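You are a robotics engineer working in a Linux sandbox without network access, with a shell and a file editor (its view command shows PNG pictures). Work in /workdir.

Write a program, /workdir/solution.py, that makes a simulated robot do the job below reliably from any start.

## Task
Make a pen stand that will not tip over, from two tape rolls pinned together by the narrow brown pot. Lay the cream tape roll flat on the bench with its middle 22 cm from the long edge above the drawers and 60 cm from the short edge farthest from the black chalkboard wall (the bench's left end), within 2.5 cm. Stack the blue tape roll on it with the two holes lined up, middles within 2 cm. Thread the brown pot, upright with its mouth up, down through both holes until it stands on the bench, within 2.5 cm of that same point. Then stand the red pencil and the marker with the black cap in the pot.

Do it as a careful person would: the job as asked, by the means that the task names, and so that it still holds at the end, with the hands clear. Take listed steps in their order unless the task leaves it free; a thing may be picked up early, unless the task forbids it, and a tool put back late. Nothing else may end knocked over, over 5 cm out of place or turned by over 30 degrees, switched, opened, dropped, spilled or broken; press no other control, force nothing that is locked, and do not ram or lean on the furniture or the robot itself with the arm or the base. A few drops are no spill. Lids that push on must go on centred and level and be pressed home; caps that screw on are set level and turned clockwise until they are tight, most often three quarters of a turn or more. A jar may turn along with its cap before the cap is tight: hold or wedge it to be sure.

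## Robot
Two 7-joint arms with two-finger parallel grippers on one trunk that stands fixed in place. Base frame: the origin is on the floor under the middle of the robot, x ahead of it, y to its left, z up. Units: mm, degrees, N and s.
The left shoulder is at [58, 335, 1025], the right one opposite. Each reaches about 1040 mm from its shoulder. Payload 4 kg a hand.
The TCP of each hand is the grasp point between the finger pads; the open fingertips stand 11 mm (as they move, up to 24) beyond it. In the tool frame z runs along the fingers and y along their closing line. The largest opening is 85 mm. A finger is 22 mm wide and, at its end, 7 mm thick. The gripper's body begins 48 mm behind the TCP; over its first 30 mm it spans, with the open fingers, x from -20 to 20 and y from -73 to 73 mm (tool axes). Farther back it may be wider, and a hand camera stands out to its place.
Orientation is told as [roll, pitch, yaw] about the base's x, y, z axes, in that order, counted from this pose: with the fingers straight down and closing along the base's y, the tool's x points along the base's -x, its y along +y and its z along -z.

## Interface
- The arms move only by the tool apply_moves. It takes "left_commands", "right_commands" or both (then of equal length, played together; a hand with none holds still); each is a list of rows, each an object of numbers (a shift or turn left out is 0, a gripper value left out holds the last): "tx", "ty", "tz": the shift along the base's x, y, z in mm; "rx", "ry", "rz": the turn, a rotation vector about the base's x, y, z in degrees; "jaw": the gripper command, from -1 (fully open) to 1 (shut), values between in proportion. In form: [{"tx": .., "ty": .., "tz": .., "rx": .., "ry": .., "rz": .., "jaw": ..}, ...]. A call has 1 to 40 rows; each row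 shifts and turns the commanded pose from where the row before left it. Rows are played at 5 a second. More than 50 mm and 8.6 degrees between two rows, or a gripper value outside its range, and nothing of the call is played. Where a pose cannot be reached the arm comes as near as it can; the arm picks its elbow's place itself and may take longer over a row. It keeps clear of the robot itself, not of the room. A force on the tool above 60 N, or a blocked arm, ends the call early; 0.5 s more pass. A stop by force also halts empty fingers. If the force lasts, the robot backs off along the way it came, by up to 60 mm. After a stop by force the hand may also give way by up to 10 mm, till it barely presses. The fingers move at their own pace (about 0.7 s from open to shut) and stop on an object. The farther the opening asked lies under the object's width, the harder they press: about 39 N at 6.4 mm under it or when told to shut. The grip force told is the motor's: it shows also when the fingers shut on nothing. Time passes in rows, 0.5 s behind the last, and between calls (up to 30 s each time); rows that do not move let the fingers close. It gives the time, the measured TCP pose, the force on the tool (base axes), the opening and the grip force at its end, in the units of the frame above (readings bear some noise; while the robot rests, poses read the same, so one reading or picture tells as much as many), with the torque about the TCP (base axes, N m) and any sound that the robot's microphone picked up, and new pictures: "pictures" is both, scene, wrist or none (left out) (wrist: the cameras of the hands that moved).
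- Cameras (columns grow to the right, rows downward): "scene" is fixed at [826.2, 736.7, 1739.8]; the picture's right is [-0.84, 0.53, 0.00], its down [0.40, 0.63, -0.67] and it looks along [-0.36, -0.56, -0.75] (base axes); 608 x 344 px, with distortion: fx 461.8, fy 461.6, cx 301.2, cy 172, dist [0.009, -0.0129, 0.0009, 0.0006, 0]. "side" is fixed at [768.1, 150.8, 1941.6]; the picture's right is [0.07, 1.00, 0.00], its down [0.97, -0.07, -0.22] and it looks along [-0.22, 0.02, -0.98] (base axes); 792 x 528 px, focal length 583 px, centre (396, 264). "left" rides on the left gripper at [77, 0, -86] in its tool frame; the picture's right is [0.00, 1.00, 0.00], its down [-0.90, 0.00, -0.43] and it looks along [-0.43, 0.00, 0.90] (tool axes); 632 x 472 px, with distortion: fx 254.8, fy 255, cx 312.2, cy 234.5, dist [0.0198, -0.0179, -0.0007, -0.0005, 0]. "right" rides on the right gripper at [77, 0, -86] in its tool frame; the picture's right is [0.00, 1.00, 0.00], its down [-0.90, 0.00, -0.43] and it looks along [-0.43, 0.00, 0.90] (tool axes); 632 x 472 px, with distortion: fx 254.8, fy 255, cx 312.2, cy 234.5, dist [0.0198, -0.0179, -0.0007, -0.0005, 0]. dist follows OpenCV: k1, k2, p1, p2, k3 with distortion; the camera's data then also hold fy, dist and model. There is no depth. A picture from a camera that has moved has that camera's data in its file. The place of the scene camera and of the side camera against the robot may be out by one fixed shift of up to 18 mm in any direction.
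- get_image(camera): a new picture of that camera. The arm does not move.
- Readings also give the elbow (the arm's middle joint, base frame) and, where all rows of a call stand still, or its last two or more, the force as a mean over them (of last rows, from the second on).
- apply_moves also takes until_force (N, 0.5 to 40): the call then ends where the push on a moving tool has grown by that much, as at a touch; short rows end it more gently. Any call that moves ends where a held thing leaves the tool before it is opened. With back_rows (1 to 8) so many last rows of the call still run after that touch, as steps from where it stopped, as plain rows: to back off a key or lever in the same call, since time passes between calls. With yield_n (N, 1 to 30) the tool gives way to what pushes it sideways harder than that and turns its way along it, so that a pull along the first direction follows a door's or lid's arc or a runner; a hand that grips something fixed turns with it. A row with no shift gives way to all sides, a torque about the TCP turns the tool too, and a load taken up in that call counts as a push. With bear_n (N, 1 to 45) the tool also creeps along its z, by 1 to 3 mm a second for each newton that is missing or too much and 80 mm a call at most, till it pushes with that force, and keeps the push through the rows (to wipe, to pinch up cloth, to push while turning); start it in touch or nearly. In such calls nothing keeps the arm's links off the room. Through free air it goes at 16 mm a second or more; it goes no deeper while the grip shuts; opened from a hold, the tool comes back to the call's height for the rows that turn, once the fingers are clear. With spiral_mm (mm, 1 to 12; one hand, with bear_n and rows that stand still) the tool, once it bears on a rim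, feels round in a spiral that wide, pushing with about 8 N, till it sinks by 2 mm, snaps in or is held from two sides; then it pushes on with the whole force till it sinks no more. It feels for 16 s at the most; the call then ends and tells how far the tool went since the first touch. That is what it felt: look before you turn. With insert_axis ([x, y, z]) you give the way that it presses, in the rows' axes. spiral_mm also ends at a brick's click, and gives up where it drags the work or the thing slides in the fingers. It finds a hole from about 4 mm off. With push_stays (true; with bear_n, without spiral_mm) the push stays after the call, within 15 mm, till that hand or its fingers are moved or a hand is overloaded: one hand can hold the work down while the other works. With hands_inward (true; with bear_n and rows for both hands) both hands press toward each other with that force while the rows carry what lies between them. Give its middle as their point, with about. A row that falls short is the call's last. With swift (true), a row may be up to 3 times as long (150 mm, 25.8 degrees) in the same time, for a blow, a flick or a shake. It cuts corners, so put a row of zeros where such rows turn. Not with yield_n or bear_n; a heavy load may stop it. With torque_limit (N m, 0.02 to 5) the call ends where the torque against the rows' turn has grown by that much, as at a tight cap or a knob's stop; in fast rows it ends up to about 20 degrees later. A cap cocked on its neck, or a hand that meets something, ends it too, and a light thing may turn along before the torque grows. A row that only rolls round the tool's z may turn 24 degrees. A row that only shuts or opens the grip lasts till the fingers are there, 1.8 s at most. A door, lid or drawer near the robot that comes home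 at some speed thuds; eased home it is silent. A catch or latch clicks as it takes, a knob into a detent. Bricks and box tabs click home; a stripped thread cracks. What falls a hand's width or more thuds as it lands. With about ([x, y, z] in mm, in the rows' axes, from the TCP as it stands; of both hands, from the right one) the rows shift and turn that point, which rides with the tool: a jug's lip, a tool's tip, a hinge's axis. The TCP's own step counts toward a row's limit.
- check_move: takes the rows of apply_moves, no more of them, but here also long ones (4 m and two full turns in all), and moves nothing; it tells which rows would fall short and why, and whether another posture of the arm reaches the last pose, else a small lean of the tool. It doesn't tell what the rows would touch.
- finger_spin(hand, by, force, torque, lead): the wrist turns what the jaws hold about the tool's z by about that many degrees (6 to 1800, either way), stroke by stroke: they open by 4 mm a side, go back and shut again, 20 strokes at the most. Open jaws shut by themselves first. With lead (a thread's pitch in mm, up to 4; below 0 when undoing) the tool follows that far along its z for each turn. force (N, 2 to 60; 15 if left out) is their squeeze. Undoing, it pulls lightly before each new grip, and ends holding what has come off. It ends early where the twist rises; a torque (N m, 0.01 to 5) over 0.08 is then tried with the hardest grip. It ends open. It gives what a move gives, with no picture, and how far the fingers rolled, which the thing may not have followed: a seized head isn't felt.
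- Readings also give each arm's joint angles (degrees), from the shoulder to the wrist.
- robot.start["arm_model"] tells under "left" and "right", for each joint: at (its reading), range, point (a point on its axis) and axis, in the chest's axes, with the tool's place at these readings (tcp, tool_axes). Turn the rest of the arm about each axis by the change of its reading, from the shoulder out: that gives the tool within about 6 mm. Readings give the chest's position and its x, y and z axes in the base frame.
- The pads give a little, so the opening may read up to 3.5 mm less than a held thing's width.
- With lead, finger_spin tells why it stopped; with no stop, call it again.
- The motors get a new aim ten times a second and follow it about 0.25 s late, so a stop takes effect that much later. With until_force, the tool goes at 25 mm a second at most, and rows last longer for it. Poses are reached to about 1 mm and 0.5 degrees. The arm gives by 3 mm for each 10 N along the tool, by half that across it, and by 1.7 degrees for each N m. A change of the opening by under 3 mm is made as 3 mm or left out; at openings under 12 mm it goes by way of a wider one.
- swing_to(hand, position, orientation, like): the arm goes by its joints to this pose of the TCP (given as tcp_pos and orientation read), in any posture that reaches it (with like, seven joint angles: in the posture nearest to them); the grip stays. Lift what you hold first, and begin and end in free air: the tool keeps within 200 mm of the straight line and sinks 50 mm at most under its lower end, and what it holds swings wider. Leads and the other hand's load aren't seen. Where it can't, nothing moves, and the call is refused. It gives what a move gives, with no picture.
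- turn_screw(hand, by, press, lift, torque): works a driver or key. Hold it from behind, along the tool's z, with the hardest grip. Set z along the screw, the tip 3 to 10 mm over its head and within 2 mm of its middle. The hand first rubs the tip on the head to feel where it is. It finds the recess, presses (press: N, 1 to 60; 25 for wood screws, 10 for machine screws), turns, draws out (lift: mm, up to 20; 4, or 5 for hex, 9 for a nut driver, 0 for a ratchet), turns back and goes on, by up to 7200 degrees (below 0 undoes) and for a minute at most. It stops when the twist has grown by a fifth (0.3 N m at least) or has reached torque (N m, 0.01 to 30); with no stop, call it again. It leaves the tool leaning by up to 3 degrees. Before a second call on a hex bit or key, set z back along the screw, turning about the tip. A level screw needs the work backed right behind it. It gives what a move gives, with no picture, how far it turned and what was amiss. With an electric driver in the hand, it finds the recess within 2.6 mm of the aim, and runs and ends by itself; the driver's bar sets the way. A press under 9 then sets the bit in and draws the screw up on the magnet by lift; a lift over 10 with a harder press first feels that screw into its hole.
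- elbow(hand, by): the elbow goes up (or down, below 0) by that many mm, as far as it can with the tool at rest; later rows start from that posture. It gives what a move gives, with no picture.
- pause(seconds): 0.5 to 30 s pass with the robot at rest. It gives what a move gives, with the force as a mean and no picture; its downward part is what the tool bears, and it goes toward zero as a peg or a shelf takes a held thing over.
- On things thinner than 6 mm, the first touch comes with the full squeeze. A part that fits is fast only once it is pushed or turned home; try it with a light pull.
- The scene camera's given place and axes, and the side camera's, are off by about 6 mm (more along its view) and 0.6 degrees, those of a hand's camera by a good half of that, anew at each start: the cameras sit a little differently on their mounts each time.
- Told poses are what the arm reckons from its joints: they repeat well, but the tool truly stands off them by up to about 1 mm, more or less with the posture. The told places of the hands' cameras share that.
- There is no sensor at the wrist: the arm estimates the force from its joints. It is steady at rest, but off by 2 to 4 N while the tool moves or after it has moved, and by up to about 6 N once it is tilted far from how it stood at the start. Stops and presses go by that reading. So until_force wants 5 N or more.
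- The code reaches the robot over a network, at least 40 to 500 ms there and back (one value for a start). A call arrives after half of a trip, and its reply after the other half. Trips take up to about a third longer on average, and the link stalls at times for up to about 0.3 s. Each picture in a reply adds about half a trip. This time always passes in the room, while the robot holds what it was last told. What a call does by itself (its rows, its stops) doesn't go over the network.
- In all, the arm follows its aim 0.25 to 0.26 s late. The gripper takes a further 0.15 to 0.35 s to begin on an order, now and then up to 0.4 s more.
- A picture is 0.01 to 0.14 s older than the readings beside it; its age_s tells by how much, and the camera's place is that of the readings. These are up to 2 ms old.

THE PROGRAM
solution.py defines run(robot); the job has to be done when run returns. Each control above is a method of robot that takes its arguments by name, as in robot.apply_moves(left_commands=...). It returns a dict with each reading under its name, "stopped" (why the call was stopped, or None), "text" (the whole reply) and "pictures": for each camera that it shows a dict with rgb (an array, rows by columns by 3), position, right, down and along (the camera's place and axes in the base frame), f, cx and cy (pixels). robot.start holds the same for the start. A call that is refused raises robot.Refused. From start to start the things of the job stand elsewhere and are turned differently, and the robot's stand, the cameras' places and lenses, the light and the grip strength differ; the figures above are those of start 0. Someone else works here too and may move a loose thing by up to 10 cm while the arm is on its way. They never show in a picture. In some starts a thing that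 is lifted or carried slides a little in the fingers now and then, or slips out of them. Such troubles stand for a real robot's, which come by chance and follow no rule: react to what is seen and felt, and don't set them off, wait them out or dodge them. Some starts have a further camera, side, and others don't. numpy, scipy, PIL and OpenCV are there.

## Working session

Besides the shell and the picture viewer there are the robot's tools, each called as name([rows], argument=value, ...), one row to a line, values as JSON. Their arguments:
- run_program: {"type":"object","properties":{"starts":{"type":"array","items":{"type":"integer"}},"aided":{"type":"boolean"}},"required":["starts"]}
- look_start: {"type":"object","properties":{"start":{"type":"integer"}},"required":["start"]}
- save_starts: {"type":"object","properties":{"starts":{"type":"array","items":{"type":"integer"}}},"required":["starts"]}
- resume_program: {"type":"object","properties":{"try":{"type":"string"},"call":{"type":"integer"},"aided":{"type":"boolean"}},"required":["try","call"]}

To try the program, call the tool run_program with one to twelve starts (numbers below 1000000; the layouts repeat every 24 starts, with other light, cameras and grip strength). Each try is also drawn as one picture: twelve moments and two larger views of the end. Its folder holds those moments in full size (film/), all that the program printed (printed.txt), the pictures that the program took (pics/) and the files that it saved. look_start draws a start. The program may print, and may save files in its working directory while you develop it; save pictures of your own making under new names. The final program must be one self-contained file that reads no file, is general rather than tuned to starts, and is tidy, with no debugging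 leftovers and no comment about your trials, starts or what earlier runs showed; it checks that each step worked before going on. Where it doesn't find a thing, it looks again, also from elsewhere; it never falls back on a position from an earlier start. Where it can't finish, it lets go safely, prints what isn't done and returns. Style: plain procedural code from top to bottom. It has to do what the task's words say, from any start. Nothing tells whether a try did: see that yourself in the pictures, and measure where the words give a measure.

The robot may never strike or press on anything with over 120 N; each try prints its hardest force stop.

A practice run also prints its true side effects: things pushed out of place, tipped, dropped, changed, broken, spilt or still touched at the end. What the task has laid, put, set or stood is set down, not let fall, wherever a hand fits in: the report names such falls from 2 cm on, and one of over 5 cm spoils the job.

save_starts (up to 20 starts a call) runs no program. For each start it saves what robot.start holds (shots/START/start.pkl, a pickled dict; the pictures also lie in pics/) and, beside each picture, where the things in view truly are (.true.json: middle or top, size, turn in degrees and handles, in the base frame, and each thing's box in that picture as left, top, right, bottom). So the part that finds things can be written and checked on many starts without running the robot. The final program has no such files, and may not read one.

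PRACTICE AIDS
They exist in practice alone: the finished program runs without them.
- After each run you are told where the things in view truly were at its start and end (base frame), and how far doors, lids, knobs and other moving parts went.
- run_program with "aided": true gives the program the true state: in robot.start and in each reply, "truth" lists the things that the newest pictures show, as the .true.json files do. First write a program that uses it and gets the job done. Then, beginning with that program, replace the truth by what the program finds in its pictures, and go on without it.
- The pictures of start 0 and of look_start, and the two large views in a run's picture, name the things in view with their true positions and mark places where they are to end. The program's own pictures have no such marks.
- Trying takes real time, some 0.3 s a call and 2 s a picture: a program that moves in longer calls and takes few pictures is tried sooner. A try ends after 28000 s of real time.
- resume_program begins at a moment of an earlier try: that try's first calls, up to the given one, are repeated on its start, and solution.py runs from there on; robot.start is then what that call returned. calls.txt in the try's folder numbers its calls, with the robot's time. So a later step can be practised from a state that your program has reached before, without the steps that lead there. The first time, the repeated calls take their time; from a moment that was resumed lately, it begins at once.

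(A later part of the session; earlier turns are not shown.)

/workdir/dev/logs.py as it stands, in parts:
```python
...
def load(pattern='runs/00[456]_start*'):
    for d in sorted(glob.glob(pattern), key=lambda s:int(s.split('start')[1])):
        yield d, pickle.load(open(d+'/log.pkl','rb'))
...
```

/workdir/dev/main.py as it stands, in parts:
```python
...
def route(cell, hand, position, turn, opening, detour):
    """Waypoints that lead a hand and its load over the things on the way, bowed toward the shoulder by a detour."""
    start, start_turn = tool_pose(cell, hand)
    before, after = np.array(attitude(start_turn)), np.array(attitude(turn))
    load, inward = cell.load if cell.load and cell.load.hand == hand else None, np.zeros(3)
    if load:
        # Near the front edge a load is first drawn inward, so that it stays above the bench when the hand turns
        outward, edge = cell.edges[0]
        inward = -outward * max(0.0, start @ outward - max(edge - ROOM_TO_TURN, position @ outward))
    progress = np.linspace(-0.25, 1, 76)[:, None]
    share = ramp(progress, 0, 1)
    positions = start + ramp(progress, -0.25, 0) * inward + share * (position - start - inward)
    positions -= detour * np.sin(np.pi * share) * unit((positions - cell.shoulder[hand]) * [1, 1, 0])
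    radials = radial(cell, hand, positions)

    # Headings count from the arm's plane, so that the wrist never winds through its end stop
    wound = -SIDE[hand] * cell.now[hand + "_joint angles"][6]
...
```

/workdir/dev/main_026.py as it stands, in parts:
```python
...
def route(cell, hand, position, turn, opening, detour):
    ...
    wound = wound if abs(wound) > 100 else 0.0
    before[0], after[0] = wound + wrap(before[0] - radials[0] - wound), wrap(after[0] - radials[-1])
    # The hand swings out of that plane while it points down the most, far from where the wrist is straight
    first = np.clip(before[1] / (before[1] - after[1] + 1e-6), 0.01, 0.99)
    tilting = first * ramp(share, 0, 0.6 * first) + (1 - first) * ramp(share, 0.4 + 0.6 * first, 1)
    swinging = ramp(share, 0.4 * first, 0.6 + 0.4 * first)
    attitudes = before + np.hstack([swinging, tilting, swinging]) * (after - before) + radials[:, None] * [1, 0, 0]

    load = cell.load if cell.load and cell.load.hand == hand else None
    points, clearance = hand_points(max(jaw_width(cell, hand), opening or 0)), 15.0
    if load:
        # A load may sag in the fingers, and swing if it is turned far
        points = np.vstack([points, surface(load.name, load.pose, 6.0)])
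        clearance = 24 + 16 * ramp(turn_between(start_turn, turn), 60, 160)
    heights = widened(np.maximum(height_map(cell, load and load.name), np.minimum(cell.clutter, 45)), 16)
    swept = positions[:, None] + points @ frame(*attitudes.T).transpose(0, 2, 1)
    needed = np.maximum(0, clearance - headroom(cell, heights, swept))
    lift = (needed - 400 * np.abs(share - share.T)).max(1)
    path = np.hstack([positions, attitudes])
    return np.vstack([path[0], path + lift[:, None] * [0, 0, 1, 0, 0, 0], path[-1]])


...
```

run_program(starts=[2409,2403,2419,2413])

```text
start 2409: the program ran to its end; ended at 324 s after 149 calls; force stops 0; side effects: none; picture: runs/027_start2409/film.png
truly, at the start (base frame, mm): masking tape middle [587.0, 195.0, 862.0], turned -105.0 degrees; packing bench top [812.0, -320.0, 850.0], turned -90.0 degrees; masking tape middle [615.0, -185.0, 862.0], turned -45.0 degrees; brush pot middle [753.0, 28.0, 900.0], turned 120.0 degrees; pencil middle [402.0, 206.0, 854.0], turned -93.0 degrees; brush pot top [753.0, 28.0, 854.0], turned 120.0 degrees; marker middle [482.0, -86.0, 858.0], turned -90.0 degrees; marker cap middle [482.0, -32.0, 858.0], turned -90.0 degrees; middle bench drawer middle [599.0, -320.0, 730.0], slid to 0.0 (shut 0.0, open 360.0)
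truly, at the end (base frame, mm): masking tape middle [614.0, 1.0, 862.0], turned -105.0 degrees; packing bench top [812.0, -320.0, 850.0], turned -90.0 degrees; masking tape middle [616.0, 0.0, 887.0], turned -45.0 degrees; brush pot middle [617.0, -1.0, 900.0], turned 120.0 degrees; pencil middle [637.0, -2.0, 938.0], turned -177.0 degrees; brush pot top [617.0, -1.0, 854.0], turned 120.0 degrees; marker middle [617.0, 14.0, 918.0], turned -15.0 degrees; marker cap middle [617.0, 14.0, 972.0], turned -15.0 degrees
truly, parts that move: middle bench drawer slides from 0 (shut) to 360 (open) mm: 0 at the start, 0 to 0 on the way, 0 at the end; desk fan speed dial turns from 0 (shut) to 120 (open) degrees: 0 at the start, 0 to 0 on the way, 0 at the end; left bench drawer slides from 0 (shut) to 360 (open) mm: 0 at the start, 0 to 0 on the way, 0 at the end
Setback: the red pencil is not between the fingers
The pen stand is built and both pens stand in it.

start 2403: the program ran to its end; ended at 278 s after 126 calls; force stops 0; side effects: none; picture: runs/027_start2403/film.png
truly, at the start (base frame, mm): masking tape middle [692.0, 186.0, 862.0], turned -91.0 degrees; packing bench top [812.0, -320.0, 850.0], turned -90.0 degrees; masking tape middle [571.0, -136.0, 862.0], turned -174.0 degrees; brush pot middle [753.0, 13.0, 900.0], turned -165.0 degrees; pencil middle [409.0, 32.0, 854.0], turned -98.0 degrees; brush pot top [753.0, 13.0, 854.0], turned -165.0 degrees; marker middle [482.0, -86.0, 858.0], turned -90.0 degrees; marker cap middle [482.0, -32.0, 858.0], turned -90.0 degrees
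truly, at the end (base frame, mm): masking tape middle [615.0, 1.0, 862.0], turned -91.0 degrees; packing bench top [812.0, -320.0, 850.0], turned -90.0 degrees; masking tape middle [617.0, -1.0, 887.0], turned -174.0 degrees; brush pot middle [619.0, 0.0, 900.0], turned -165.0 degrees; pencil middle [639.0, -2.0, 939.0], turned 175.0 degrees; brush pot top [619.0, 0.0, 854.0], turned -165.0 degrees; marker middle [608.0, -5.0, 918.0], turned 30.0 degrees; marker cap middle [608.0, -5.0, 972.0], turned 30.0 degrees
truly, parts that move: left bench drawer slides from 0 (shut) to 360 (open) mm: 0 at the start, 0 to 0 on the way, 0 at the end; middle bench drawer slides from 0 (shut) to 360 (open) mm: 0 at the start, 0 to 0 on the way, 0 at the end; desk fan speed dial turns from 0 (shut) to 120 (open) degrees: 0 at the start, 0 to 0 on the way, 0 at the end; desk fan vanes turns from 0 (shut) to 180 (open) degrees: 0 at the start, 0 to 0 on the way, 0 at the end
The pen stand is built and both pens stand in it.

start 2419: the program ran to its end; ended at 287 s after 128 calls; force stops 0; side effects: none; picture: runs/027_start2419/film.png
truly, at the start (base frame, mm): masking tape middle [811.0, 255.0, 862.0], turned 175.0 degrees; packing bench top [912.0, -270.0, 850.0], turned -90.0 degrees; masking tape middle [823.0, -166.0, 862.0], turned 106.0 degrees; brush pot middle [932.0, -13.0, 900.0], turned -84.0 degrees; pencil middle [506.0, -39.0, 854.0], turned -99.0 degrees; brush pot top [932.0, -13.0, 854.0], turned -84.0 degrees; marker middle [582.0, -36.0, 858.0], turned -90.0 degrees; marker cap middle [583.0, 18.0, 858.0], turned -90.0 degrees; middle bench drawer middle [699.0, -270.0, 730.0], slid to 0.0 (shut 0.0, open 360.0)
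truly, at the end (base frame, mm): masking tape middle [713.0, 52.0, 862.0], turned 176.0 degrees; packing bench top [912.0, -270.0, 850.0], turned -90.0 degrees; masking tape middle [717.0, 51.0, 887.0], turned 104.0 degrees; brush pot middle [718.0, 50.0, 900.0], turned -84.0 degrees; pencil middle [738.0, 48.0, 939.0], turned -8.0 degrees; brush pot top [718.0, 50.0, 854.0], turned -84.0 degrees; marker middle [708.0, 46.0, 918.0], turned -30.0 degrees; marker cap middle [708.0, 46.0, 972.0], turned -30.0 degrees
truly, parts that move: middle bench drawer slides from 0 (shut) to 360 (open) mm: 0 at the start, 0 to 0 on the way, 0 at the end; left bench drawer slides from 0 (shut) to 360 (open) mm: 0 at the start, 0 to 0 on the way, 0 at the end; desk fan speed dial turns from 0 (shut) to 120 (open) degrees: 0 at the start, 0 to 0 on the way, 0 at the end; spray bottle trigger turns from 0 (shut) to 20 (open) degrees: -0 at the start, -0 to -0 on the way, -0 at the end
The pen stand is built and both pens stand in it.

start 2413: the program ran to its end; ended at 254 s after 131 calls; force stops 0; side effects: none; picture: runs/027_start2413/film.png
truly, at the start (base frame, mm): masking tape middle [738.0, 72.0, 862.0], turned 116.0 degrees; packing bench top [862.0, -320.0, 850.0], turned -90.0 degrees; masking tape middle [694.0, -182.0, 862.0], turned -92.0 degrees; brush pot middle [868.0, -112.0, 900.0], turned -15.0 degrees; pencil middle [474.0, 278.0, 854.0], turned -94.0 degrees; brush pot top [868.0, -112.0, 854.0], turned -15.0 degrees; marker middle [532.0, -86.0, 858.0], turned -90.0 degrees; marker cap middle [532.0, -32.0, 858.0], turned -90.0 degrees
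truly, at the end (base frame, mm): masking tape middle [662.0, 1.0, 862.0], turned 117.0 degrees; packing bench top [862.0, -320.0, 850.0], turned -90.0 degrees; masking tape middle [663.0, 1.0, 887.0], turned -91.0 degrees; brush pot middle [661.0, 0.0, 900.0], turned -11.0 degrees; pencil middle [681.0, 1.0, 939.0], turned -165.0 degrees; brush pot top [661.0, 0.0, 854.0], turned -11.0 degrees; marker middle [657.0, 9.0, 918.0], turned 15.0 degrees; marker cap middle [657.0, 9.0, 972.0], turned 15.0 degrees
truly, parts that move: left bench drawer slides from 0 (shut) to 360 (open) mm: 0 at the start, 0 to 0 on the way, 0 at the end; desk fan speed dial turns from 0 (shut) to 120 (open) degrees: 0 at the start, 0 to 0 on the way, 0 at the end; middle bench drawer slides from 0 (shut) to 360 (open) mm: 0 at the start, 0 to 0 on the way, 0 at the end
The pen stand is built and both pens stand in it.
```

```bash
cd /workdir && python3 dev/t14.py 'runs/027*' && python3 dev/t15.py runs/027_start2409 red | head -24; grep -E "GRASP|PRINT|locate red" runs/027_start2409/dbg.txt | tail -14; echo; python3 dev/t15.py runs/027_start2403 red | head -20;  python3 dev/t15.py runs/027_start2419 mar | head -20
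```

```text
027_start2403 L 3 | cre  298 min 219@2.0 | blu  178 min 178@0.0 | bro  358 min 223@1.6 | red   15 min  15@0.0 | mar   89 min  89@0.0 
027_start2409 L 9 | cre  193 min 193@0.0 | blu  223 min 223@0.0 | bro  359 min 222@1.8 | red    8 min   8@0.0 SLIP| red  130 min 130@0.0 | mar   88 min  88@0.0 
027_start2413 L13 | cre  297 min 218@1.2 | blu  256 min 223@2.0 | bro  429 min 222@2.4 | red   34 min  34@0.0 | mar   93 min  93@0.0 
027_start2419 L19 | cre  318 min 219@2.2 | blu  333 min 224@2.4 | bro  440 min 226@2.2 | red   14 min  14@0.0 | mar   91 min  91@0.0 
red pencil left [409.0 263.5 874.9] [87 -0 0] direct True cost -11
0.2 tcp in    13 h   50 centre in     8 h   29  tip in     1 h   -1
0.4 tcp in    27 h   61 centre in    23 h   40  tip in    16 h   10
0.6 tcp in    52 h   61 centre in    48 h   40  tip in    43 h   10
0.8 tcp in    77 h   61 centre in    74 h   40  tip in    69 h   10
1.0 tcp in   102 h   61 centre in    99 h   40  tip in    96 h   10
1.2 tcp in   126 h   61 centre in   124 h   40  tip in   122 h   10
1.4 tcp in   133 h   63 centre in   125 h   41  tip in   115 h   10
1.6 tcp in   136 h   63 centre in   122 h   41  tip in   101 h   10
1.8 tcp in   139 h   63 centre in   118 h   41  tip in    89 h   10
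2.0 tcp in   143 h   63 centre in   115 h   41  tip in    76 h   10
2.2 tcp in   146 h   66 centre in   112 h   44  tip in    65 h   13
2.4 tcp in   149 h   74 centre in   110 h   52  tip in    55 h   21
2.6 tcp in   152 h   82 centre in   108 h   60  tip in    45 h   30
2.8 tcp in   156 h   91 centre in   107 h   69  tip in    38 h   38
3.0 tcp in   159 h   99 centre in   106 h   77  tip in    31 h   46
3.2 tcp in   162 h  108 centre in   106 h   86  tip in    26 h   55
3.4 tcp in   165 h  116 centre in   106 h   94  tip in    23 h   63
3.6 tcp in   169 h  124 centre in   108 h  103  tip in    22 h   72
3.8 tcp in   172 h  132 centre in   111 h  107  tip in    25 h   73
4.0 tcp in   174 h  139 centre in   115 h  110  tip in    31 h   70
4.2 tcp in   177 h  146 centre in   119 h  113  tip in    38 h   67
4.4 tcp in   179 h  153 centre in   125 h  116  tip in    48 h   65
4.6 tcp in   182 h  159 centre in   131 h  119  tip in    58 h   63
16 GRASP cream roll left [600.7 240.2 879.8] [-15 10 0] direct True cost -15
37 locate red pencil 0.82 [405.4 201.8 854.3] [0.05 1.00 0.00] 
37 GRASP blue roll right [627.6 -232.9 879.8] [15 10 0] direct True cost -14
58 locate red pencil 0.81 [405.6 201.5 854.3] [0.05 1.00 0.00] 
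58 GRASP brown pot left [754.3 27.0 935.3] [-24 30 -0] direct True cost 4
79 locate red pencil 0.82 [405.6 202.6 854.3] [0.05 1.00 0.00] 
79 GRASP red pencil left [409.0 263.5 874.9] [87 -0 0] direct True cost -11
92 PRINT Setback: the red pencil is not between the fingers
95 locate red pencil 0.85 [528.9 145.0 854.3] [0.98 0.20 0.00] 
95 GRASP red pencil left [588.7 157.0 874.9] [11 -0 0] direct True cost -9
119 locate red pencil 0.77 [636.6 -5.3 932.0] [0.22 -0.02 0.98] 
119 GRASP marker right [486.4 -29.5 874.0] [89 -0 0] direct True cost 3
149 locate red pencil 0.78 [636.9 -4.1 931.1] [0.22 0.02 0.97] 
149 PRINT The pen stand is built and both pens stand in it.

red pencil left [420.1 88.5 875.1] [82 -0 0] direct True cost 5
0.2 tcp in    24 h   49 centre in    15 h   29  tip in     2 h   -1
0.4 tcp in    39 h   59 centre in    31 h   38  tip in    20 h    9
0.6 tcp in    63 h   62 centre in    57 h   41  tip in    48 h   11
0.8 tcp in    83 h   75 centre in    78 h   55  tip in    71 h   25
1.0 tcp in   107 h   75 centre in   104 h   55  tip in    99 h   25
1.2 tcp in   129 h   68 centre in   127 h   47  tip in   124 h   18
1.4 tcp in   134 h   76 centre in   125 h   54  tip in   114 h   24
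1.6 tcp in   137 h   77 centre in   122 h   56  tip in   101 h   25
1.8 tcp in   140 h   77 centre in   119 h   56  tip in    89 h   25
2.0 tcp in   144 h   77 centre in   116 h   56  tip in    77 h   25
2.2 tcp in   147 h   77 centre in   113 h   56  tip in    66 h   25
2.4 tcp in   150 h   79 centre in   111 h   57  tip in    56 h   26
2.6 tcp in   154 h   86 centre in   110 h   65  tip in    48 h   34
2.8 tcp in   157 h   95 centre in   109 h   74  tip in    41 h   43
3.0 tcp in   160 h  106 centre in   108 h   85  tip in    35 h   54
3.2 tcp in   164 h  113 centre in   108 h   91  tip in    30 h   60
3.4 tcp in   167 h  122 centre in   109 h  100  tip in    28 h   69
3.6 tcp in   170 h  130 centre in   111 h  107  tip in    28 h   74
3.8 tcp in   173 h  137 centre in   115 h  110  tip in    32 h   71
marker left [584.8 22.4 874.3] [90 -0 0] direct True cost 14
0.2 tcp in    92 h   48 centre in    91 h   33  tip in    91 h   12
0.4 tcp in   104 h   61 centre in   105 h   46  tip in   105 h   24
0.6 tcp in   119 h   78 centre in   120 h   63  tip in   121 h   42
0.8 tcp in   131 h   90 centre in   131 h   74  tip in   130 h   52
1.0 tcp in   133 h   90 centre in   125 h   74  tip in   115 h   51
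1.2 tcp in   135 h  100 centre in   120 h   84  tip in    99 h   61
1.4 tcp in   138 h  110 centre in   115 h   94  tip in    84 h   72
1.6 tcp in   140 h  110 centre in   110 h   94  tip in    69 h   72
1.8 tcp in   142 h  110 centre in   106 h   94  tip in    55 h   72
2.0 tcp in   145 h  110 centre in   102 h   94  tip in    43 h   72
2.2 tcp in   147 h  110 centre in    99 h   94  tip in    31 h   72
2.4 tcp in   149 h  110 centre in    96 h   94  tip in    22 h   72
2.6 tcp in   151 h  120 centre in    94 h  104  tip in    13 h   81
2.8 tcp in   154 h  134 centre in    93 h  118  tip in     7 h   95
3.0 tcp in   156 h  134 centre in    92 h  118  tip in     3 h   95
3.2 tcp in   158 h  134 centre in    93 h  118  tip in    -0 h   96
3.4 tcp in   160 h  146 centre in    94 h  128  tip in     1 h  102
3.6 tcp in   162 h  155 centre in    97 h  133  tip in     5 h  101
3.8 tcp in   164 h  158 centre in   101 h  131  tip in    11 h   94
```

View /workdir/runs/027_start2409/film.png

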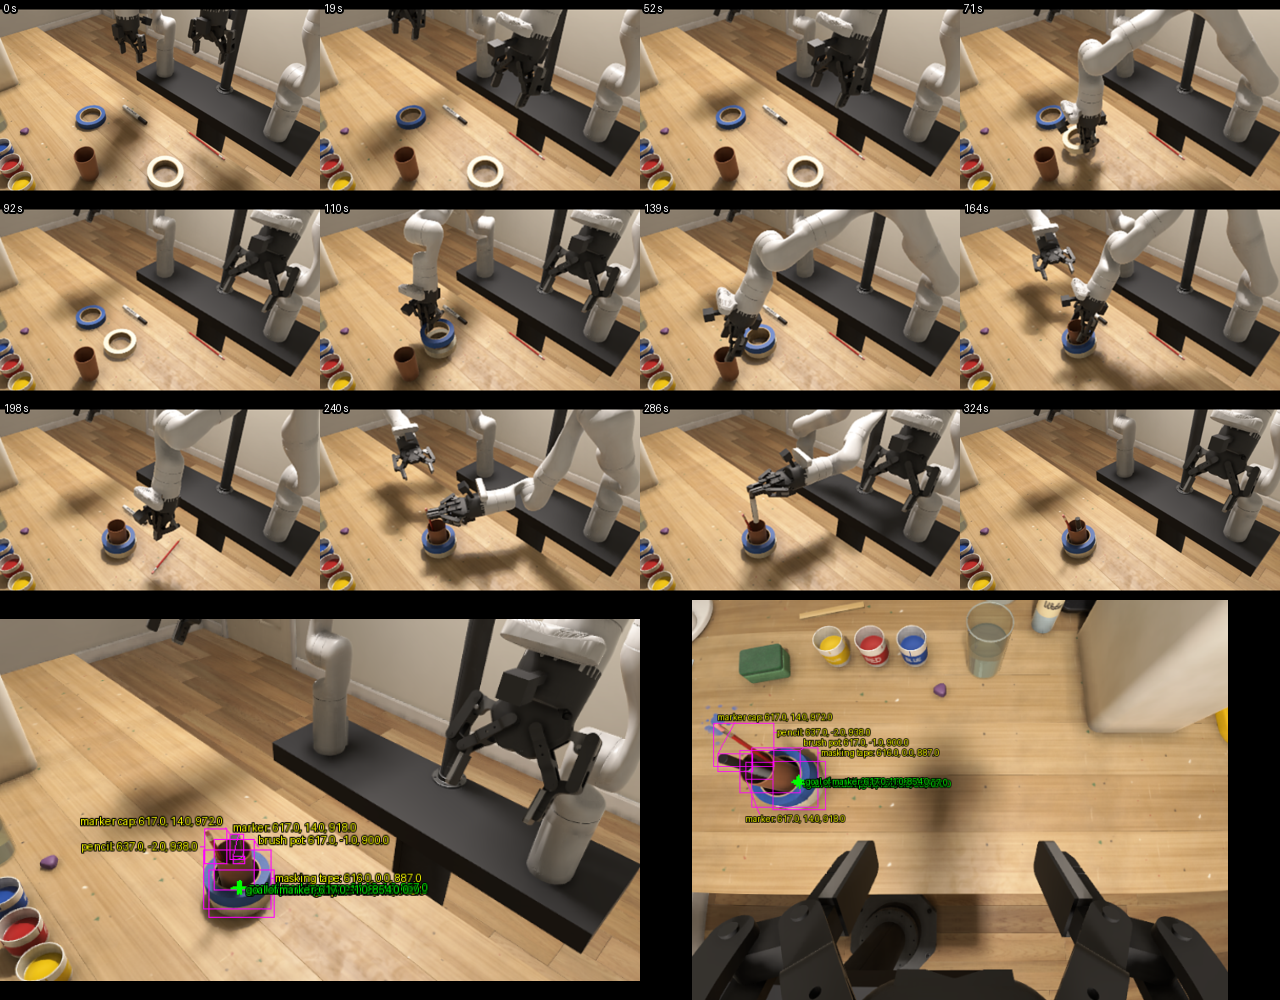

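```bash
cd /workdir && python3 - <<'E'
s=open('dev/main.py').read()
old='''    load, inward = cell.load if cell.load and cell.load.hand == hand else None, np.zeros(3)
    if load:
        # Near the front edge a load is first drawn inward, so that it stays above the bench when the hand turns
        outward, edge = cell.edges[0]
'''
new='''    load = cell.load if cell.load and cell.load.hand == hand else None

    # Near the front edge a load is first drawn inward, so that it stays above the bench when the hand turns
    inward = np.zeros(3)
    if load:
        outward, edge = cell.edges[0]
'''
assert s.count(old)==1; s=s.replace(old,new)
open('dev/main.py','w').write(s)
E
cp dev/main.py solution.py; sed -n '/^def route/,/^def travel/p' solution.py; md5sum solution.py; python3 -c "import ast;ast.parse(open('solution.py').read())"
```

```text
def route(cell, hand, position, turn, opening, detour):
    """Waypoints that lead a hand and its load over the things on the way, bowed toward the shoulder by a detour."""
    start, start_turn = tool_pose(cell, hand)
    before, after = np.array(attitude(start_turn)), np.array(attitude(turn))
    load = cell.load if cell.load and cell.load.hand == hand else None

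    # Near the front edge a load is first drawn inward, so that it stays above the bench when the hand turns
    inward = np.zeros(3)
    if load:
        outward, edge = cell.edges[0]
        inward = -outward * max(0.0, start @ outward - max(edge - ROOM_TO_TURN, position @ outward))
    progress = np.linspace(-0.25, 1, 76)[:, None]
    share = ramp(progress, 0, 1)
    positions = start + ramp(progress, -0.25, 0) * inward + share * (position - start - inward)
    positions -= detour * np.sin(np.pi * share) * unit((positions - cell.shoulder[hand]) * [1, 1, 0])
    radials = radial(cell, hand, positions)

    # Headings count from the arm's plane, so that the wrist never winds through its end stop
    wound = -SIDE[hand] * cell.now[hand + "_joint angles"][6]
    wound = wound if abs(wound) > 100 else 0.0
    before[0], after[0] = wound + wrap(before[0] - radials[0] - wound), wrap(after[0] - radials[-1])
    # The hand swings out of that plane while it points down the most, far from where the wrist is straight
    first = np.clip(before[1] / (before[1] - after[1] + 1e-6), 0.01, 0.99)
    tilting = first * ramp(share, 0, 0.6 * first) + (1 - first) * ramp(share, 0.4 + 0.6 * first, 1)
    swinging = ramp(share, 0.4 * first, 0.6 + 0.4 * first)
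    attitudes = before + np.hstack([swinging, tilting, swinging]) * (after - before) + radials[:, None] * [1, 0, 0]

    points, clearance = hand_points(max(jaw_width(cell, hand), opening or 0)), 15.0
    if load:
        # A load may sag in the fingers, and swing if it is turned far
        points = np.vstack([points, surface(load.name, load.pose, 6.0)])
        clearance = 24 + 16 * ramp(turn_between(start_turn, turn), 60, 160)
    heights = widened(np.maximum(height_map(cell, load and load.name), np.minimum(cell.clutter, 45)), 16)
    swept = positions[:, None] + points @ frame(*attitudes.T).transpose(0, 2, 1)
    needed = np.maximum(0, clearance - headroom(cell, heights, swept))
    lift = (needed - 400 * np.abs(progress - progress.T)).max(1)
    path = np.hstack([positions, attitudes])
    return np.vstack([path[0], path + lift[:, None] * [0, 0, 1, 0, 0, 0], path[-1]])


def travel(cell, hand, position, turn, opening=None):
fdba9da5879e9fe38183fbd325093a2a  solution.py
```

run_program(starts=[3600,3601,3602,3603,3604,3605,3606,3607,3608,3609,3610,3611])

```text
start 3600: the program ran to its end; ended at 291 s after 128 calls; force stops 0; side effects: none; picture: runs/028_start3600/film.png
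truly, at the start (base frame, mm): masking tape middle [779.0, 252.0, 862.0], turned 103.0 degrees; packing bench top [912.0, -270.0, 850.0], turned -90.0 degrees; masking tape middle [689.0, -145.0, 862.0], turned 129.0 degrees; brush pot middle [841.0, -72.0, 900.0], turned -45.0 degrees; pencil middle [548.0, 283.0, 854.0], turned -93.0 degrees; brush pot top [841.0, -72.0, 854.0], turned -45.0 degrees; marker middle [583.0, -36.0, 858.0], turned -90.0 degrees; marker cap middle [583.0, 18.0, 858.0], turned -90.0 degrees; left bench drawer middle [699.0, 277.0, 730.0], slid to 0.0 (shut 0.0, open 360.0)
truly, at the end (base frame, mm): masking tape middle [713.0, 52.0, 862.0], turned 102.0 degrees; packing bench top [912.0, -270.0, 850.0], turned -90.0 degrees; masking tape middle [716.0, 52.0, 887.0], turned 129.0 degrees; brush pot middle [719.0, 49.0, 900.0], turned -45.0 degrees; pencil middle [739.0, 47.0, 939.0], turned -179.0 degrees; brush pot top [719.0, 49.0, 854.0], turned -45.0 degrees; marker middle [711.0, 38.0, 918.0], turned -15.0 degrees; marker cap middle [711.0, 38.0, 972.0], turned -15.0 degrees
truly, parts that move: left bench drawer slides from 0 (shut) to 360 (open) mm: 0 at the start, 0 to 0 on the way, 0 at the end; desk fan speed dial turns from 0 (shut) to 120 (open) degrees: 0 at the start, 0 to 0 on the way, 0 at the end; middle bench drawer slides from 0 (shut) to 360 (open) mm: 0 at the start, 0 to 0 on the way, 0 at the end
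The pen stand is built and both pens stand in it.

start 3601: the program ran to its end; ended at 304 s after 127 calls; force stops 0; side effects: none; picture: runs/028_start3601/film.png
truly, at the start (base frame, mm): masking tape middle [540.0, 76.0, 862.0], turned -87.0 degrees; packing bench top [812.0, -320.0, 850.0], turned -90.0 degrees; masking tape middle [676.0, -197.0, 862.0], turned -74.0 degrees; brush pot middle [727.0, -3.0, 900.0], turned -54.0 degrees; pencil middle [427.0, 190.0, 854.0], turned 63.0 degrees; marker middle [482.0, -86.0, 858.0], turned -90.0 degrees; marker cap middle [482.0, -32.0, 858.0], turned -90.0 degrees; left bench drawer middle [599.0, 227.0, 730.0], slid to 0.0 (shut 0.0, open 360.0); middle bench drawer middle [599.0, -320.0, 730.0], slid to 0.0 (shut 0.0, open 360.0)
truly, at the end (base frame, mm): masking tape middle [615.0, 4.0, 862.0], turned -87.0 degrees; packing bench top [812.0, -320.0, 850.0], turned -90.0 degrees; masking tape middle [617.0, 2.0, 887.0], turned -75.0 degrees; brush pot middle [617.0, 3.0, 900.0], turned -54.0 degrees; pencil middle [637.0, 6.0, 939.0], turned 20.0 degrees; brush pot top [617.0, 3.0, 854.0], turned -54.0 degrees; marker middle [609.0, 11.0, 918.0], turned 16.0 degrees; marker cap middle [609.0, 11.0, 972.0], turned 16.0 degrees
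truly, parts that move: left bench drawer slides from 0 (shut) to 360 (open) mm: 0 at the start, 0 to 0 on the way, 0 at the end; middle bench drawer slides from 0 (shut) to 360 (open) mm: 0 at the start, 0 to 0 on the way, 0 at the end
The pen stand is built and both pens stand in it.

start 3602: the program ran to its end; ended at 302 s after 162 calls; force stops 0; side effects: none; picture: runs/028_start3602/film.png
truly, at the start (base frame, mm): masking tape middle [679.0, 165.0, 862.0], turned 87.0 degrees; packing bench top [862.0, -270.0, 850.0], turned -90.0 degrees; masking tape middle [630.0, -133.0, 862.0], turned -173.0 degrees; brush pot middle [797.0, 67.0, 900.0], turned 6.0 degrees; pencil middle [577.0, 326.0, 854.0], turned 7.0 degrees; brush pot top [797.0, 67.0, 854.0], turned 6.0 degrees; marker middle [532.0, -36.0, 858.0], turned -90.0 degrees; marker cap middle [533.0, 18.0, 858.0], turned -90.0 degrees
truly, at the end (base frame, mm): masking tape middle [661.0, 48.0, 862.0], turned 89.0 degrees; packing bench top [862.0, -270.0, 850.0], turned -90.0 degrees; masking tape middle [661.0, 47.0, 887.0], turned -178.0 degrees; brush pot middle [663.0, 49.0, 900.0], turned 6.0 degrees; pencil middle [683.0, 54.0, 939.0], turned 26.0 degrees; brush pot top [663.0, 49.0, 854.0], turned 6.0 degrees; marker middle [658.0, 59.0, 918.0], turned 15.0 degrees; marker cap middle [658.0, 59.0, 972.0], turned 15.0 degrees
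truly, parts that move: left bench drawer slides from 0 (shut) to 360 (open) mm: 0 at the start, 0 to 0 on the way, 0 at the end; desk fan speed dial turns from 0 (shut) to 120 (open) degrees: 0 at the start, 0 to 0 on the way, 0 at the end; middle bench drawer slides from 0 (shut) to 360 (open) mm: 0 at the start, 0 to 0 on the way, 0 at the end
Setback: the blue roll has moved
Setback: the red pencil is not between the fingers
The pen stand is built and both pens stand in it.

start 3603: the program ran to its end; ended at 264 s after 126 calls; force stops 0; side effects: none; picture: runs/028_start3603/film.png
truly, at the start (base frame, mm): masking tape middle [692.0, 186.0, 862.0], turned -91.0 degrees; packing bench top [812.0, -320.0, 850.0], turned -90.0 degrees; masking tape middle [571.0, -136.0, 862.0], turned -174.0 degrees; brush pot middle [753.0, 13.0, 900.0], turned -165.0 degrees; pencil middle [409.0, 32.0, 854.0], turned -98.0 degrees; brush pot top [753.0, 13.0, 854.0], turned -165.0 degrees; marker middle [482.0, -86.0, 858.0], turned -90.0 degrees; marker cap middle [482.0, -32.0, 858.0], turned -90.0 degrees; left bench drawer middle [599.0, 227.0, 730.0], slid to 0.0 (shut 0.0, open 360.0)
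truly, at the end (base frame, mm): masking tape middle [614.0, -1.0, 862.0], turned -90.0 degrees; packing bench top [812.0, -320.0, 850.0], turned -90.0 degrees; masking tape middle [613.0, -4.0, 887.0], turned -173.0 degrees; brush pot middle [614.0, -1.0, 900.0], turned -165.0 degrees; pencil middle [634.0, 4.0, 938.0], turned -151.0 degrees; brush pot top [614.0, -1.0, 854.0], turned -165.0 degrees; marker middle [609.0, 11.0, 918.0], turned 14.0 degrees; marker cap middle [609.0, 11.0, 972.0], turned 14.0 degrees
truly, parts that move: left bench drawer slides from 0 (shut) to 360 (open) mm: 0 at the start, 0 to 0 on the way, 0 at the end; middle bench drawer slides from 0 (shut) to 360 (open) mm: 0 at the start, 0 to 0 on the way, 0 at the end; desk fan speed dial turns from 0 (shut) to 120 (open) degrees: 0 at the start, 0 to 0 on the way, 0 at the end
The pen stand is built and both pens stand in it.

start 3604: the program ran to its end; ended at 238 s after 126 calls; force stops 0; side effects: none; picture: runs/028_start3604/film.png
truly, at the start (base frame, mm): masking tape middle [779.0, 207.0, 862.0], turned 53.0 degrees; packing bench top [862.0, -270.0, 850.0], turned -90.0 degrees; masking tape middle [647.0, -127.0, 862.0], turned 18.0 degrees; brush pot middle [858.0, -48.0, 900.0], turned -38.0 degrees; pencil middle [496.0, 239.0, 854.0], turned 68.0 degrees; brush pot top [858.0, -48.0, 854.0], turned -38.0 degrees; marker middle [532.0, -36.0, 858.0], turned -90.0 degrees; marker cap middle [533.0, 18.0, 858.0], turned -90.0 degrees
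truly, at the end (base frame, mm): masking tape middle [662.0, 54.0, 862.0], turned 51.0 degrees; packing bench top [862.0, -270.0, 850.0], turned -90.0 degrees; masking tape middle [665.0, 53.0, 887.0], turned 16.0 degrees; brush pot middle [667.0, 52.0, 900.0], turned -38.0 degrees; pencil middle [687.0, 51.0, 939.0], turned 4.0 degrees; brush pot top [667.0, 52.0, 854.0], turned -38.0 degrees; marker middle [659.0, 60.0, 918.0], turned 15.0 degrees; marker cap middle [659.0, 60.0, 972.0], turned 15.0 degrees
truly, parts that move: left bench drawer slides from 0 (shut) to 360 (open) mm: 0 at the start, 0 to 0 on the way, 0 at the end; desk fan speed dial turns from 0 (shut) to 120 (open) degrees: 0 at the start, 0 to 0 on the way, 0 at the end; middle bench drawer slides from 0 (shut) to 360 (open) mm: 0 at the start, 0 to 0 on the way, 0 at the end
The pen stand is built and both pens stand in it.

start 3605: the program ran to its end; ended at 396 s after 233 calls; force stops 0; side effects: none; picture: runs/028_start3605/film.png
truly, at the start (base frame, mm): masking tape middle [689.0, 71.0, 862.0], turned -150.0 degrees; packing bench top [912.0, -320.0, 850.0], turned -90.0 degrees; masking tape middle [790.0, -225.0, 862.0], turned -21.0 degrees; brush pot middle [924.0, -79.0, 900.0], turned 172.0 degrees; pencil middle [597.0, 368.0, 854.0], turned 37.0 degrees; brush pot top [924.0, -79.0, 854.0], turned 172.0 degrees; marker middle [582.0, -86.0, 858.0], turned -90.0 degrees; marker cap middle [582.0, -32.0, 858.0], turned -90.0 degrees
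truly, at the end (base frame, mm): masking tape middle [709.0, 4.0, 862.0], turned -148.0 degrees; packing bench top [912.0, -320.0, 850.0], turned -90.0 degrees; masking tape middle [710.0, 3.0, 887.0], turned -19.0 degrees; brush pot middle [711.0, 4.0, 900.0], turned 150.0 degrees; pencil middle [731.0, 6.0, 939.0], turned 4.0 degrees; brush pot top [711.0, 4.0, 854.0], turned 150.0 degrees; marker middle [702.0, -3.0, 918.0], turned 30.0 degrees; marker cap middle [702.0, -3.0, 972.0], turned 30.0 degrees
truly, parts that move: middle bench drawer slides from 0 (shut) to 360 (open) mm: 0 at the start, 0 to 0 on the way, 0 at the end; left bench drawer slides from 0 (shut) to 360 (open) mm: 0 at the start, 0 to 0 on the way, 0 at the end; spray bottle trigger turns from 0 (shut) to 20 (open) degrees: -0 at the start, -0 to -0 on the way, -0 at the end
Setback: the cream roll is not between the fingers
Setback: the brown pot does not come to rest where it should
The pen stand is built and both pens stand in it.

start 3606: the program ran to its end; ended at 295 s after 126 calls; force stops 0; side effects: none; picture: runs/028_start3606/film.png
truly, at the start (base frame, mm): masking tape middle [794.0, 40.0, 862.0], turned -70.0 degrees; packing bench top [912.0, -370.0, 850.0], turned -90.0 degrees; masking tape middle [705.0, -246.0, 862.0], turned -124.0 degrees; brush pot middle [869.0, -173.0, 900.0], turned 162.0 degrees; pencil middle [582.0, 98.0, 854.0], turned 106.0 degrees; brush pot top [869.0, -173.0, 854.0], turned 162.0 degrees; marker middle [582.0, -136.0, 858.0], turned -90.0 degrees; marker cap middle [582.0, -82.0, 858.0], turned -90.0 degrees
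truly, at the end (base frame, mm): masking tape middle [710.0, -48.0, 862.0], turned -72.0 degrees; packing bench top [912.0, -370.0, 850.0], turned -90.0 degrees; masking tape middle [710.0, -50.0, 887.0], turned -126.0 degrees; brush pot middle [711.0, -51.0, 900.0], turned 162.0 degrees; pencil middle [731.0, -56.0, 939.0], turned -17.0 degrees; brush pot top [711.0, -51.0, 854.0], turned 162.0 degrees; marker middle [699.0, -54.0, 918.0], turned 30.0 degrees; marker cap middle [699.0, -54.0, 972.0], turned 30.0 degrees
truly, parts that move: left bench drawer slides from 0 (shut) to 360 (open) mm: 0 at the start, 0 to 0 on the way, 0 at the end; desk fan speed dial turns from 0 (shut) to 120 (open) degrees: 0 at the start, 0 to 0 on the way, 0 at the end; desk fan vanes turns from 0 (shut) to 180 (open) degrees: 0 at the start, 0 to 0 on the way, 0 at the end; middle bench drawer slides from 0 (shut) to 360 (open) mm: 0 at the start, 0 to 0 on the way, 0 at the end
The pen stand is built and both pens stand in it.

start 3607: the program ran to its end; ended at 229 s after 126 calls; force stops 0; side effects: none; picture: runs/028_start3607/film.png
truly, at the start (base frame, mm): masking tape middle [627.0, 212.0, 862.0], turned 79.0 degrees; packing bench top [862.0, -320.0, 850.0], turned -90.0 degrees; masking tape middle [747.0, -166.0, 862.0], turned 153.0 degrees; brush pot middle [779.0, 47.0, 900.0], turned -10.0 degrees; pencil middle [477.0, 66.0, 854.0], turned 108.0 degrees; brush pot top [779.0, 47.0, 854.0], turned -10.0 degrees; marker middle [533.0, -86.0, 858.0], turned -90.0 degrees; marker cap middle [533.0, -32.0, 858.0], turned -90.0 degrees
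truly, at the end (base frame, mm): masking tape middle [660.0, 3.0, 862.0], turned 81.0 degrees; packing bench top [862.0, -320.0, 850.0], turned -90.0 degrees; masking tape middle [662.0, 2.0, 887.0], turned 152.0 degrees; brush pot middle [663.0, 2.0, 900.0], turned -10.0 degrees; pencil middle [683.0, -2.0, 939.0], turned 164.0 degrees; brush pot top [663.0, 2.0, 854.0], turned -10.0 degrees; marker middle [651.0, 3.0, 918.0], turned 30.0 degrees; marker cap middle [651.0, 3.0, 972.0], turned 30.0 degrees
truly, parts that move: left bench drawer slides from 0 (shut) to 360 (open) mm: 0 at the start, 0 to 0 on the way, 0 at the end; desk fan speed dial turns from 0 (shut) to 120 (open) degrees: 0 at the start, 0 to 0 on the way, 0 at the end; middle bench drawer slides from 0 (shut) to 360 (open) mm: 0 at the start, 0 to 0 on the way, 0 at the end
The pen stand is built and both pens stand in it.

start 3608: the program ran to its end; ended at 282 s after 127 calls; force stops 0; side effects: none; picture: runs/028_start3608/film.png
truly, at the start (base frame, mm): masking tape middle [633.0, 41.0, 862.0], turned -115.0 degrees; packing bench top [862.0, -320.0, 850.0], turned -90.0 degrees; masking tape middle [669.0, -222.0, 862.0], turned 150.0 degrees; brush pot middle [830.0, -8.0, 900.0], turned -36.0 degrees; pencil middle [633.0, 262.0, 854.0], turned -123.0 degrees; brush pot top [830.0, -8.0, 854.0], turned -36.0 degrees; marker middle [533.0, -86.0, 858.0], turned -90.0 degrees; marker cap middle [533.0, -32.0, 858.0], turned -90.0 degrees
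truly, at the end (base frame, mm): masking tape middle [662.0, 1.0, 862.0], turned -115.0 degrees; packing bench top [862.0, -320.0, 850.0], turned -90.0 degrees; masking tape middle [666.0, 2.0, 887.0], turned 150.0 degrees; brush pot middle [665.0, 1.0, 900.0], turned -37.0 degrees; pencil middle [685.0, 0.0, 939.0], turned -4.0 degrees; brush pot top [665.0, 1.0, 854.0], turned -37.0 degrees; marker middle [654.0, 8.0, 918.0], turned 15.0 degrees; marker cap middle [654.0, 8.0, 972.0], turned 15.0 degrees
truly, parts that move: left bench drawer slides from 0 (shut) to 360 (open) mm: 0 at the start, 0 to 0 on the way, 0 at the end; middle bench drawer slides from 0 (shut) to 360 (open) mm: 0 at the start, 0 to 0 on the way, 0 at the end
The pen stand is built and both pens stand in it.

start 3609: the program ran to its end; ended at 289 s after 150 calls; force stops 0; side effects: none; picture: runs/028_start3609/film.png
truly, at the start (base frame, mm): masking tape middle [587.0, 195.0, 862.0], turned -105.0 degrees; packing bench top [812.0, -320.0, 850.0], turned -90.0 degrees; masking tape middle [615.0, -185.0, 862.0], turned -45.0 degrees; brush pot middle [753.0, 28.0, 900.0], turned 120.0 degrees; pencil middle [402.0, 206.0, 854.0], turned -93.0 degrees; brush pot top [753.0, 28.0, 854.0], turned 120.0 degrees; marker middle [483.0, -86.0, 858.0], turned -90.0 degrees; marker cap middle [483.0, -32.0, 858.0], turned -90.0 degrees; left bench drawer middle [599.0, 227.0, 730.0], slid to 0.0 (shut 0.0, open 360.0)
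truly, at the end (base frame, mm): masking tape middle [614.0, 1.0, 862.0], turned -106.0 degrees; packing bench top [812.0, -320.0, 850.0], turned -90.0 degrees; masking tape middle [615.0, 1.0, 887.0], turned -45.0 degrees; brush pot middle [615.0, 0.0, 900.0], turned 112.0 degrees; pencil middle [634.0, -5.0, 939.0], turned 152.0 degrees; brush pot top [615.0, 0.0, 854.0], turned 112.0 degrees; marker middle [609.0, -8.0, 918.0], turned 16.0 degrees; marker cap middle [609.0, -8.0, 972.0], turned 16.0 degrees
truly, parts that move: left bench drawer slides from 0 (shut) to 360 (open) mm: 0 at the start, 0 to 0 on the way, 0 at the end; desk fan speed dial turns from 0 (shut) to 120 (open) degrees: 0 at the start, 0 to 0 on the way, 0 at the end
Setback: the cream roll has moved
Setback: the brown pot is not between the fingers
The pen stand is built and both pens stand in it.

start 3610: the program ran to its end; ended at 252 s after 128 calls; force stops 0; side effects: none; picture: runs/028_start3610/film.png
truly, at the start (base frame, mm): masking tape middle [667.0, 22.0, 862.0], turned 9.0 degrees; packing bench top [862.0, -370.0, 850.0], turned -90.0 degrees; masking tape middle [640.0, -212.0, 862.0], turned -147.0 degrees; brush pot middle [840.0, -175.0, 900.0], turned 59.0 degrees; pencil middle [573.0, 154.0, 854.0], turned 179.0 degrees; brush pot top [840.0, -175.0, 854.0], turned 59.0 degrees; marker middle [532.0, -136.0, 858.0], turned -90.0 degrees; marker cap middle [532.0, -82.0, 858.0], turned -90.0 degrees; left bench drawer middle [649.0, 177.0, 730.0], slid to 0.0 (shut 0.0, open 360.0)
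truly, at the end (base frame, mm): masking tape middle [663.0, -49.0, 862.0], turned 11.0 degrees; packing bench top [862.0, -370.0, 850.0], turned -90.0 degrees; masking tape middle [666.0, -52.0, 887.0], turned -148.0 degrees; brush pot middle [667.0, -52.0, 900.0], turned 59.0 degrees; pencil middle [688.0, -50.0, 939.0], turned -163.0 degrees; brush pot top [667.0, -52.0, 854.0], turned 59.0 degrees; marker middle [655.0, -49.0, 918.0], turned 30.0 degrees; marker cap middle [655.0, -49.0, 972.0], turned 30.0 degrees
truly, parts that move: left bench drawer slides from 0 (shut) to 360 (open) mm: 0 at the start, 0 to 0 on the way, 0 at the end; middle bench drawer slides from 0 (shut) to 360 (open) mm: 0 at the start, 0 to 0 on the way, 0 at the end
The pen stand is built and both pens stand in it.

start 3611: the program ran to its end; ended at 277 s after 126 calls; force stops 0; side effects: none; picture: runs/028_start3611/film.png
truly, at the start (base frame, mm): masking tape middle [831.0, 238.0, 862.0], turned -49.0 degrees; packing bench top [912.0, -270.0, 850.0], turned -90.0 degrees; masking tape middle [839.0, -136.0, 862.0], turned -169.0 degrees; brush pot middle [897.0, 93.0, 900.0], turned 80.0 degrees; pencil middle [556.0, 254.0, 854.0], turned 33.0 degrees; brush pot top [897.0, 93.0, 854.0], turned 80.0 degrees; marker middle [582.0, -36.0, 858.0], turned -90.0 degrees; marker cap middle [583.0, 18.0, 858.0], turned -90.0 degrees
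truly, at the end (base frame, mm): masking tape middle [712.0, 53.0, 862.0], turned -49.0 degrees; packing bench top [912.0, -270.0, 850.0], turned -90.0 degrees; masking tape middle [713.0, 53.0, 887.0], turned -171.0 degrees; brush pot middle [714.0, 53.0, 900.0], turned 80.0 degrees; pencil middle [734.0, 49.0, 939.0], turned -15.0 degrees; brush pot top [714.0, 53.0, 854.0], turned 80.0 degrees; marker middle [714.0, 67.0, 918.0], turned -30.0 degrees; marker cap middle [714.0, 67.0, 972.0], turned -30.0 degrees
truly, parts that move: left bench drawer slides from 0 (shut) to 360 (open) mm: 0 at the start, 0 to 0 on the way, 0 at the end; desk fan speed dial turns from 0 (shut) to 120 (open) degrees: 0 at the start, 0 to 0 on the way, 0 at the end; desk fan vanes turns from 0 (shut) to 180 (open) degrees: 0 at the start, 0 to 0 on the way, 0 at the end; middle bench drawer slides from 0 (shut) to 360 (open) mm: 0 at the start, 0 to 0 on the way, 0 at the end
The pen stand is built and both pens stand in it.
```

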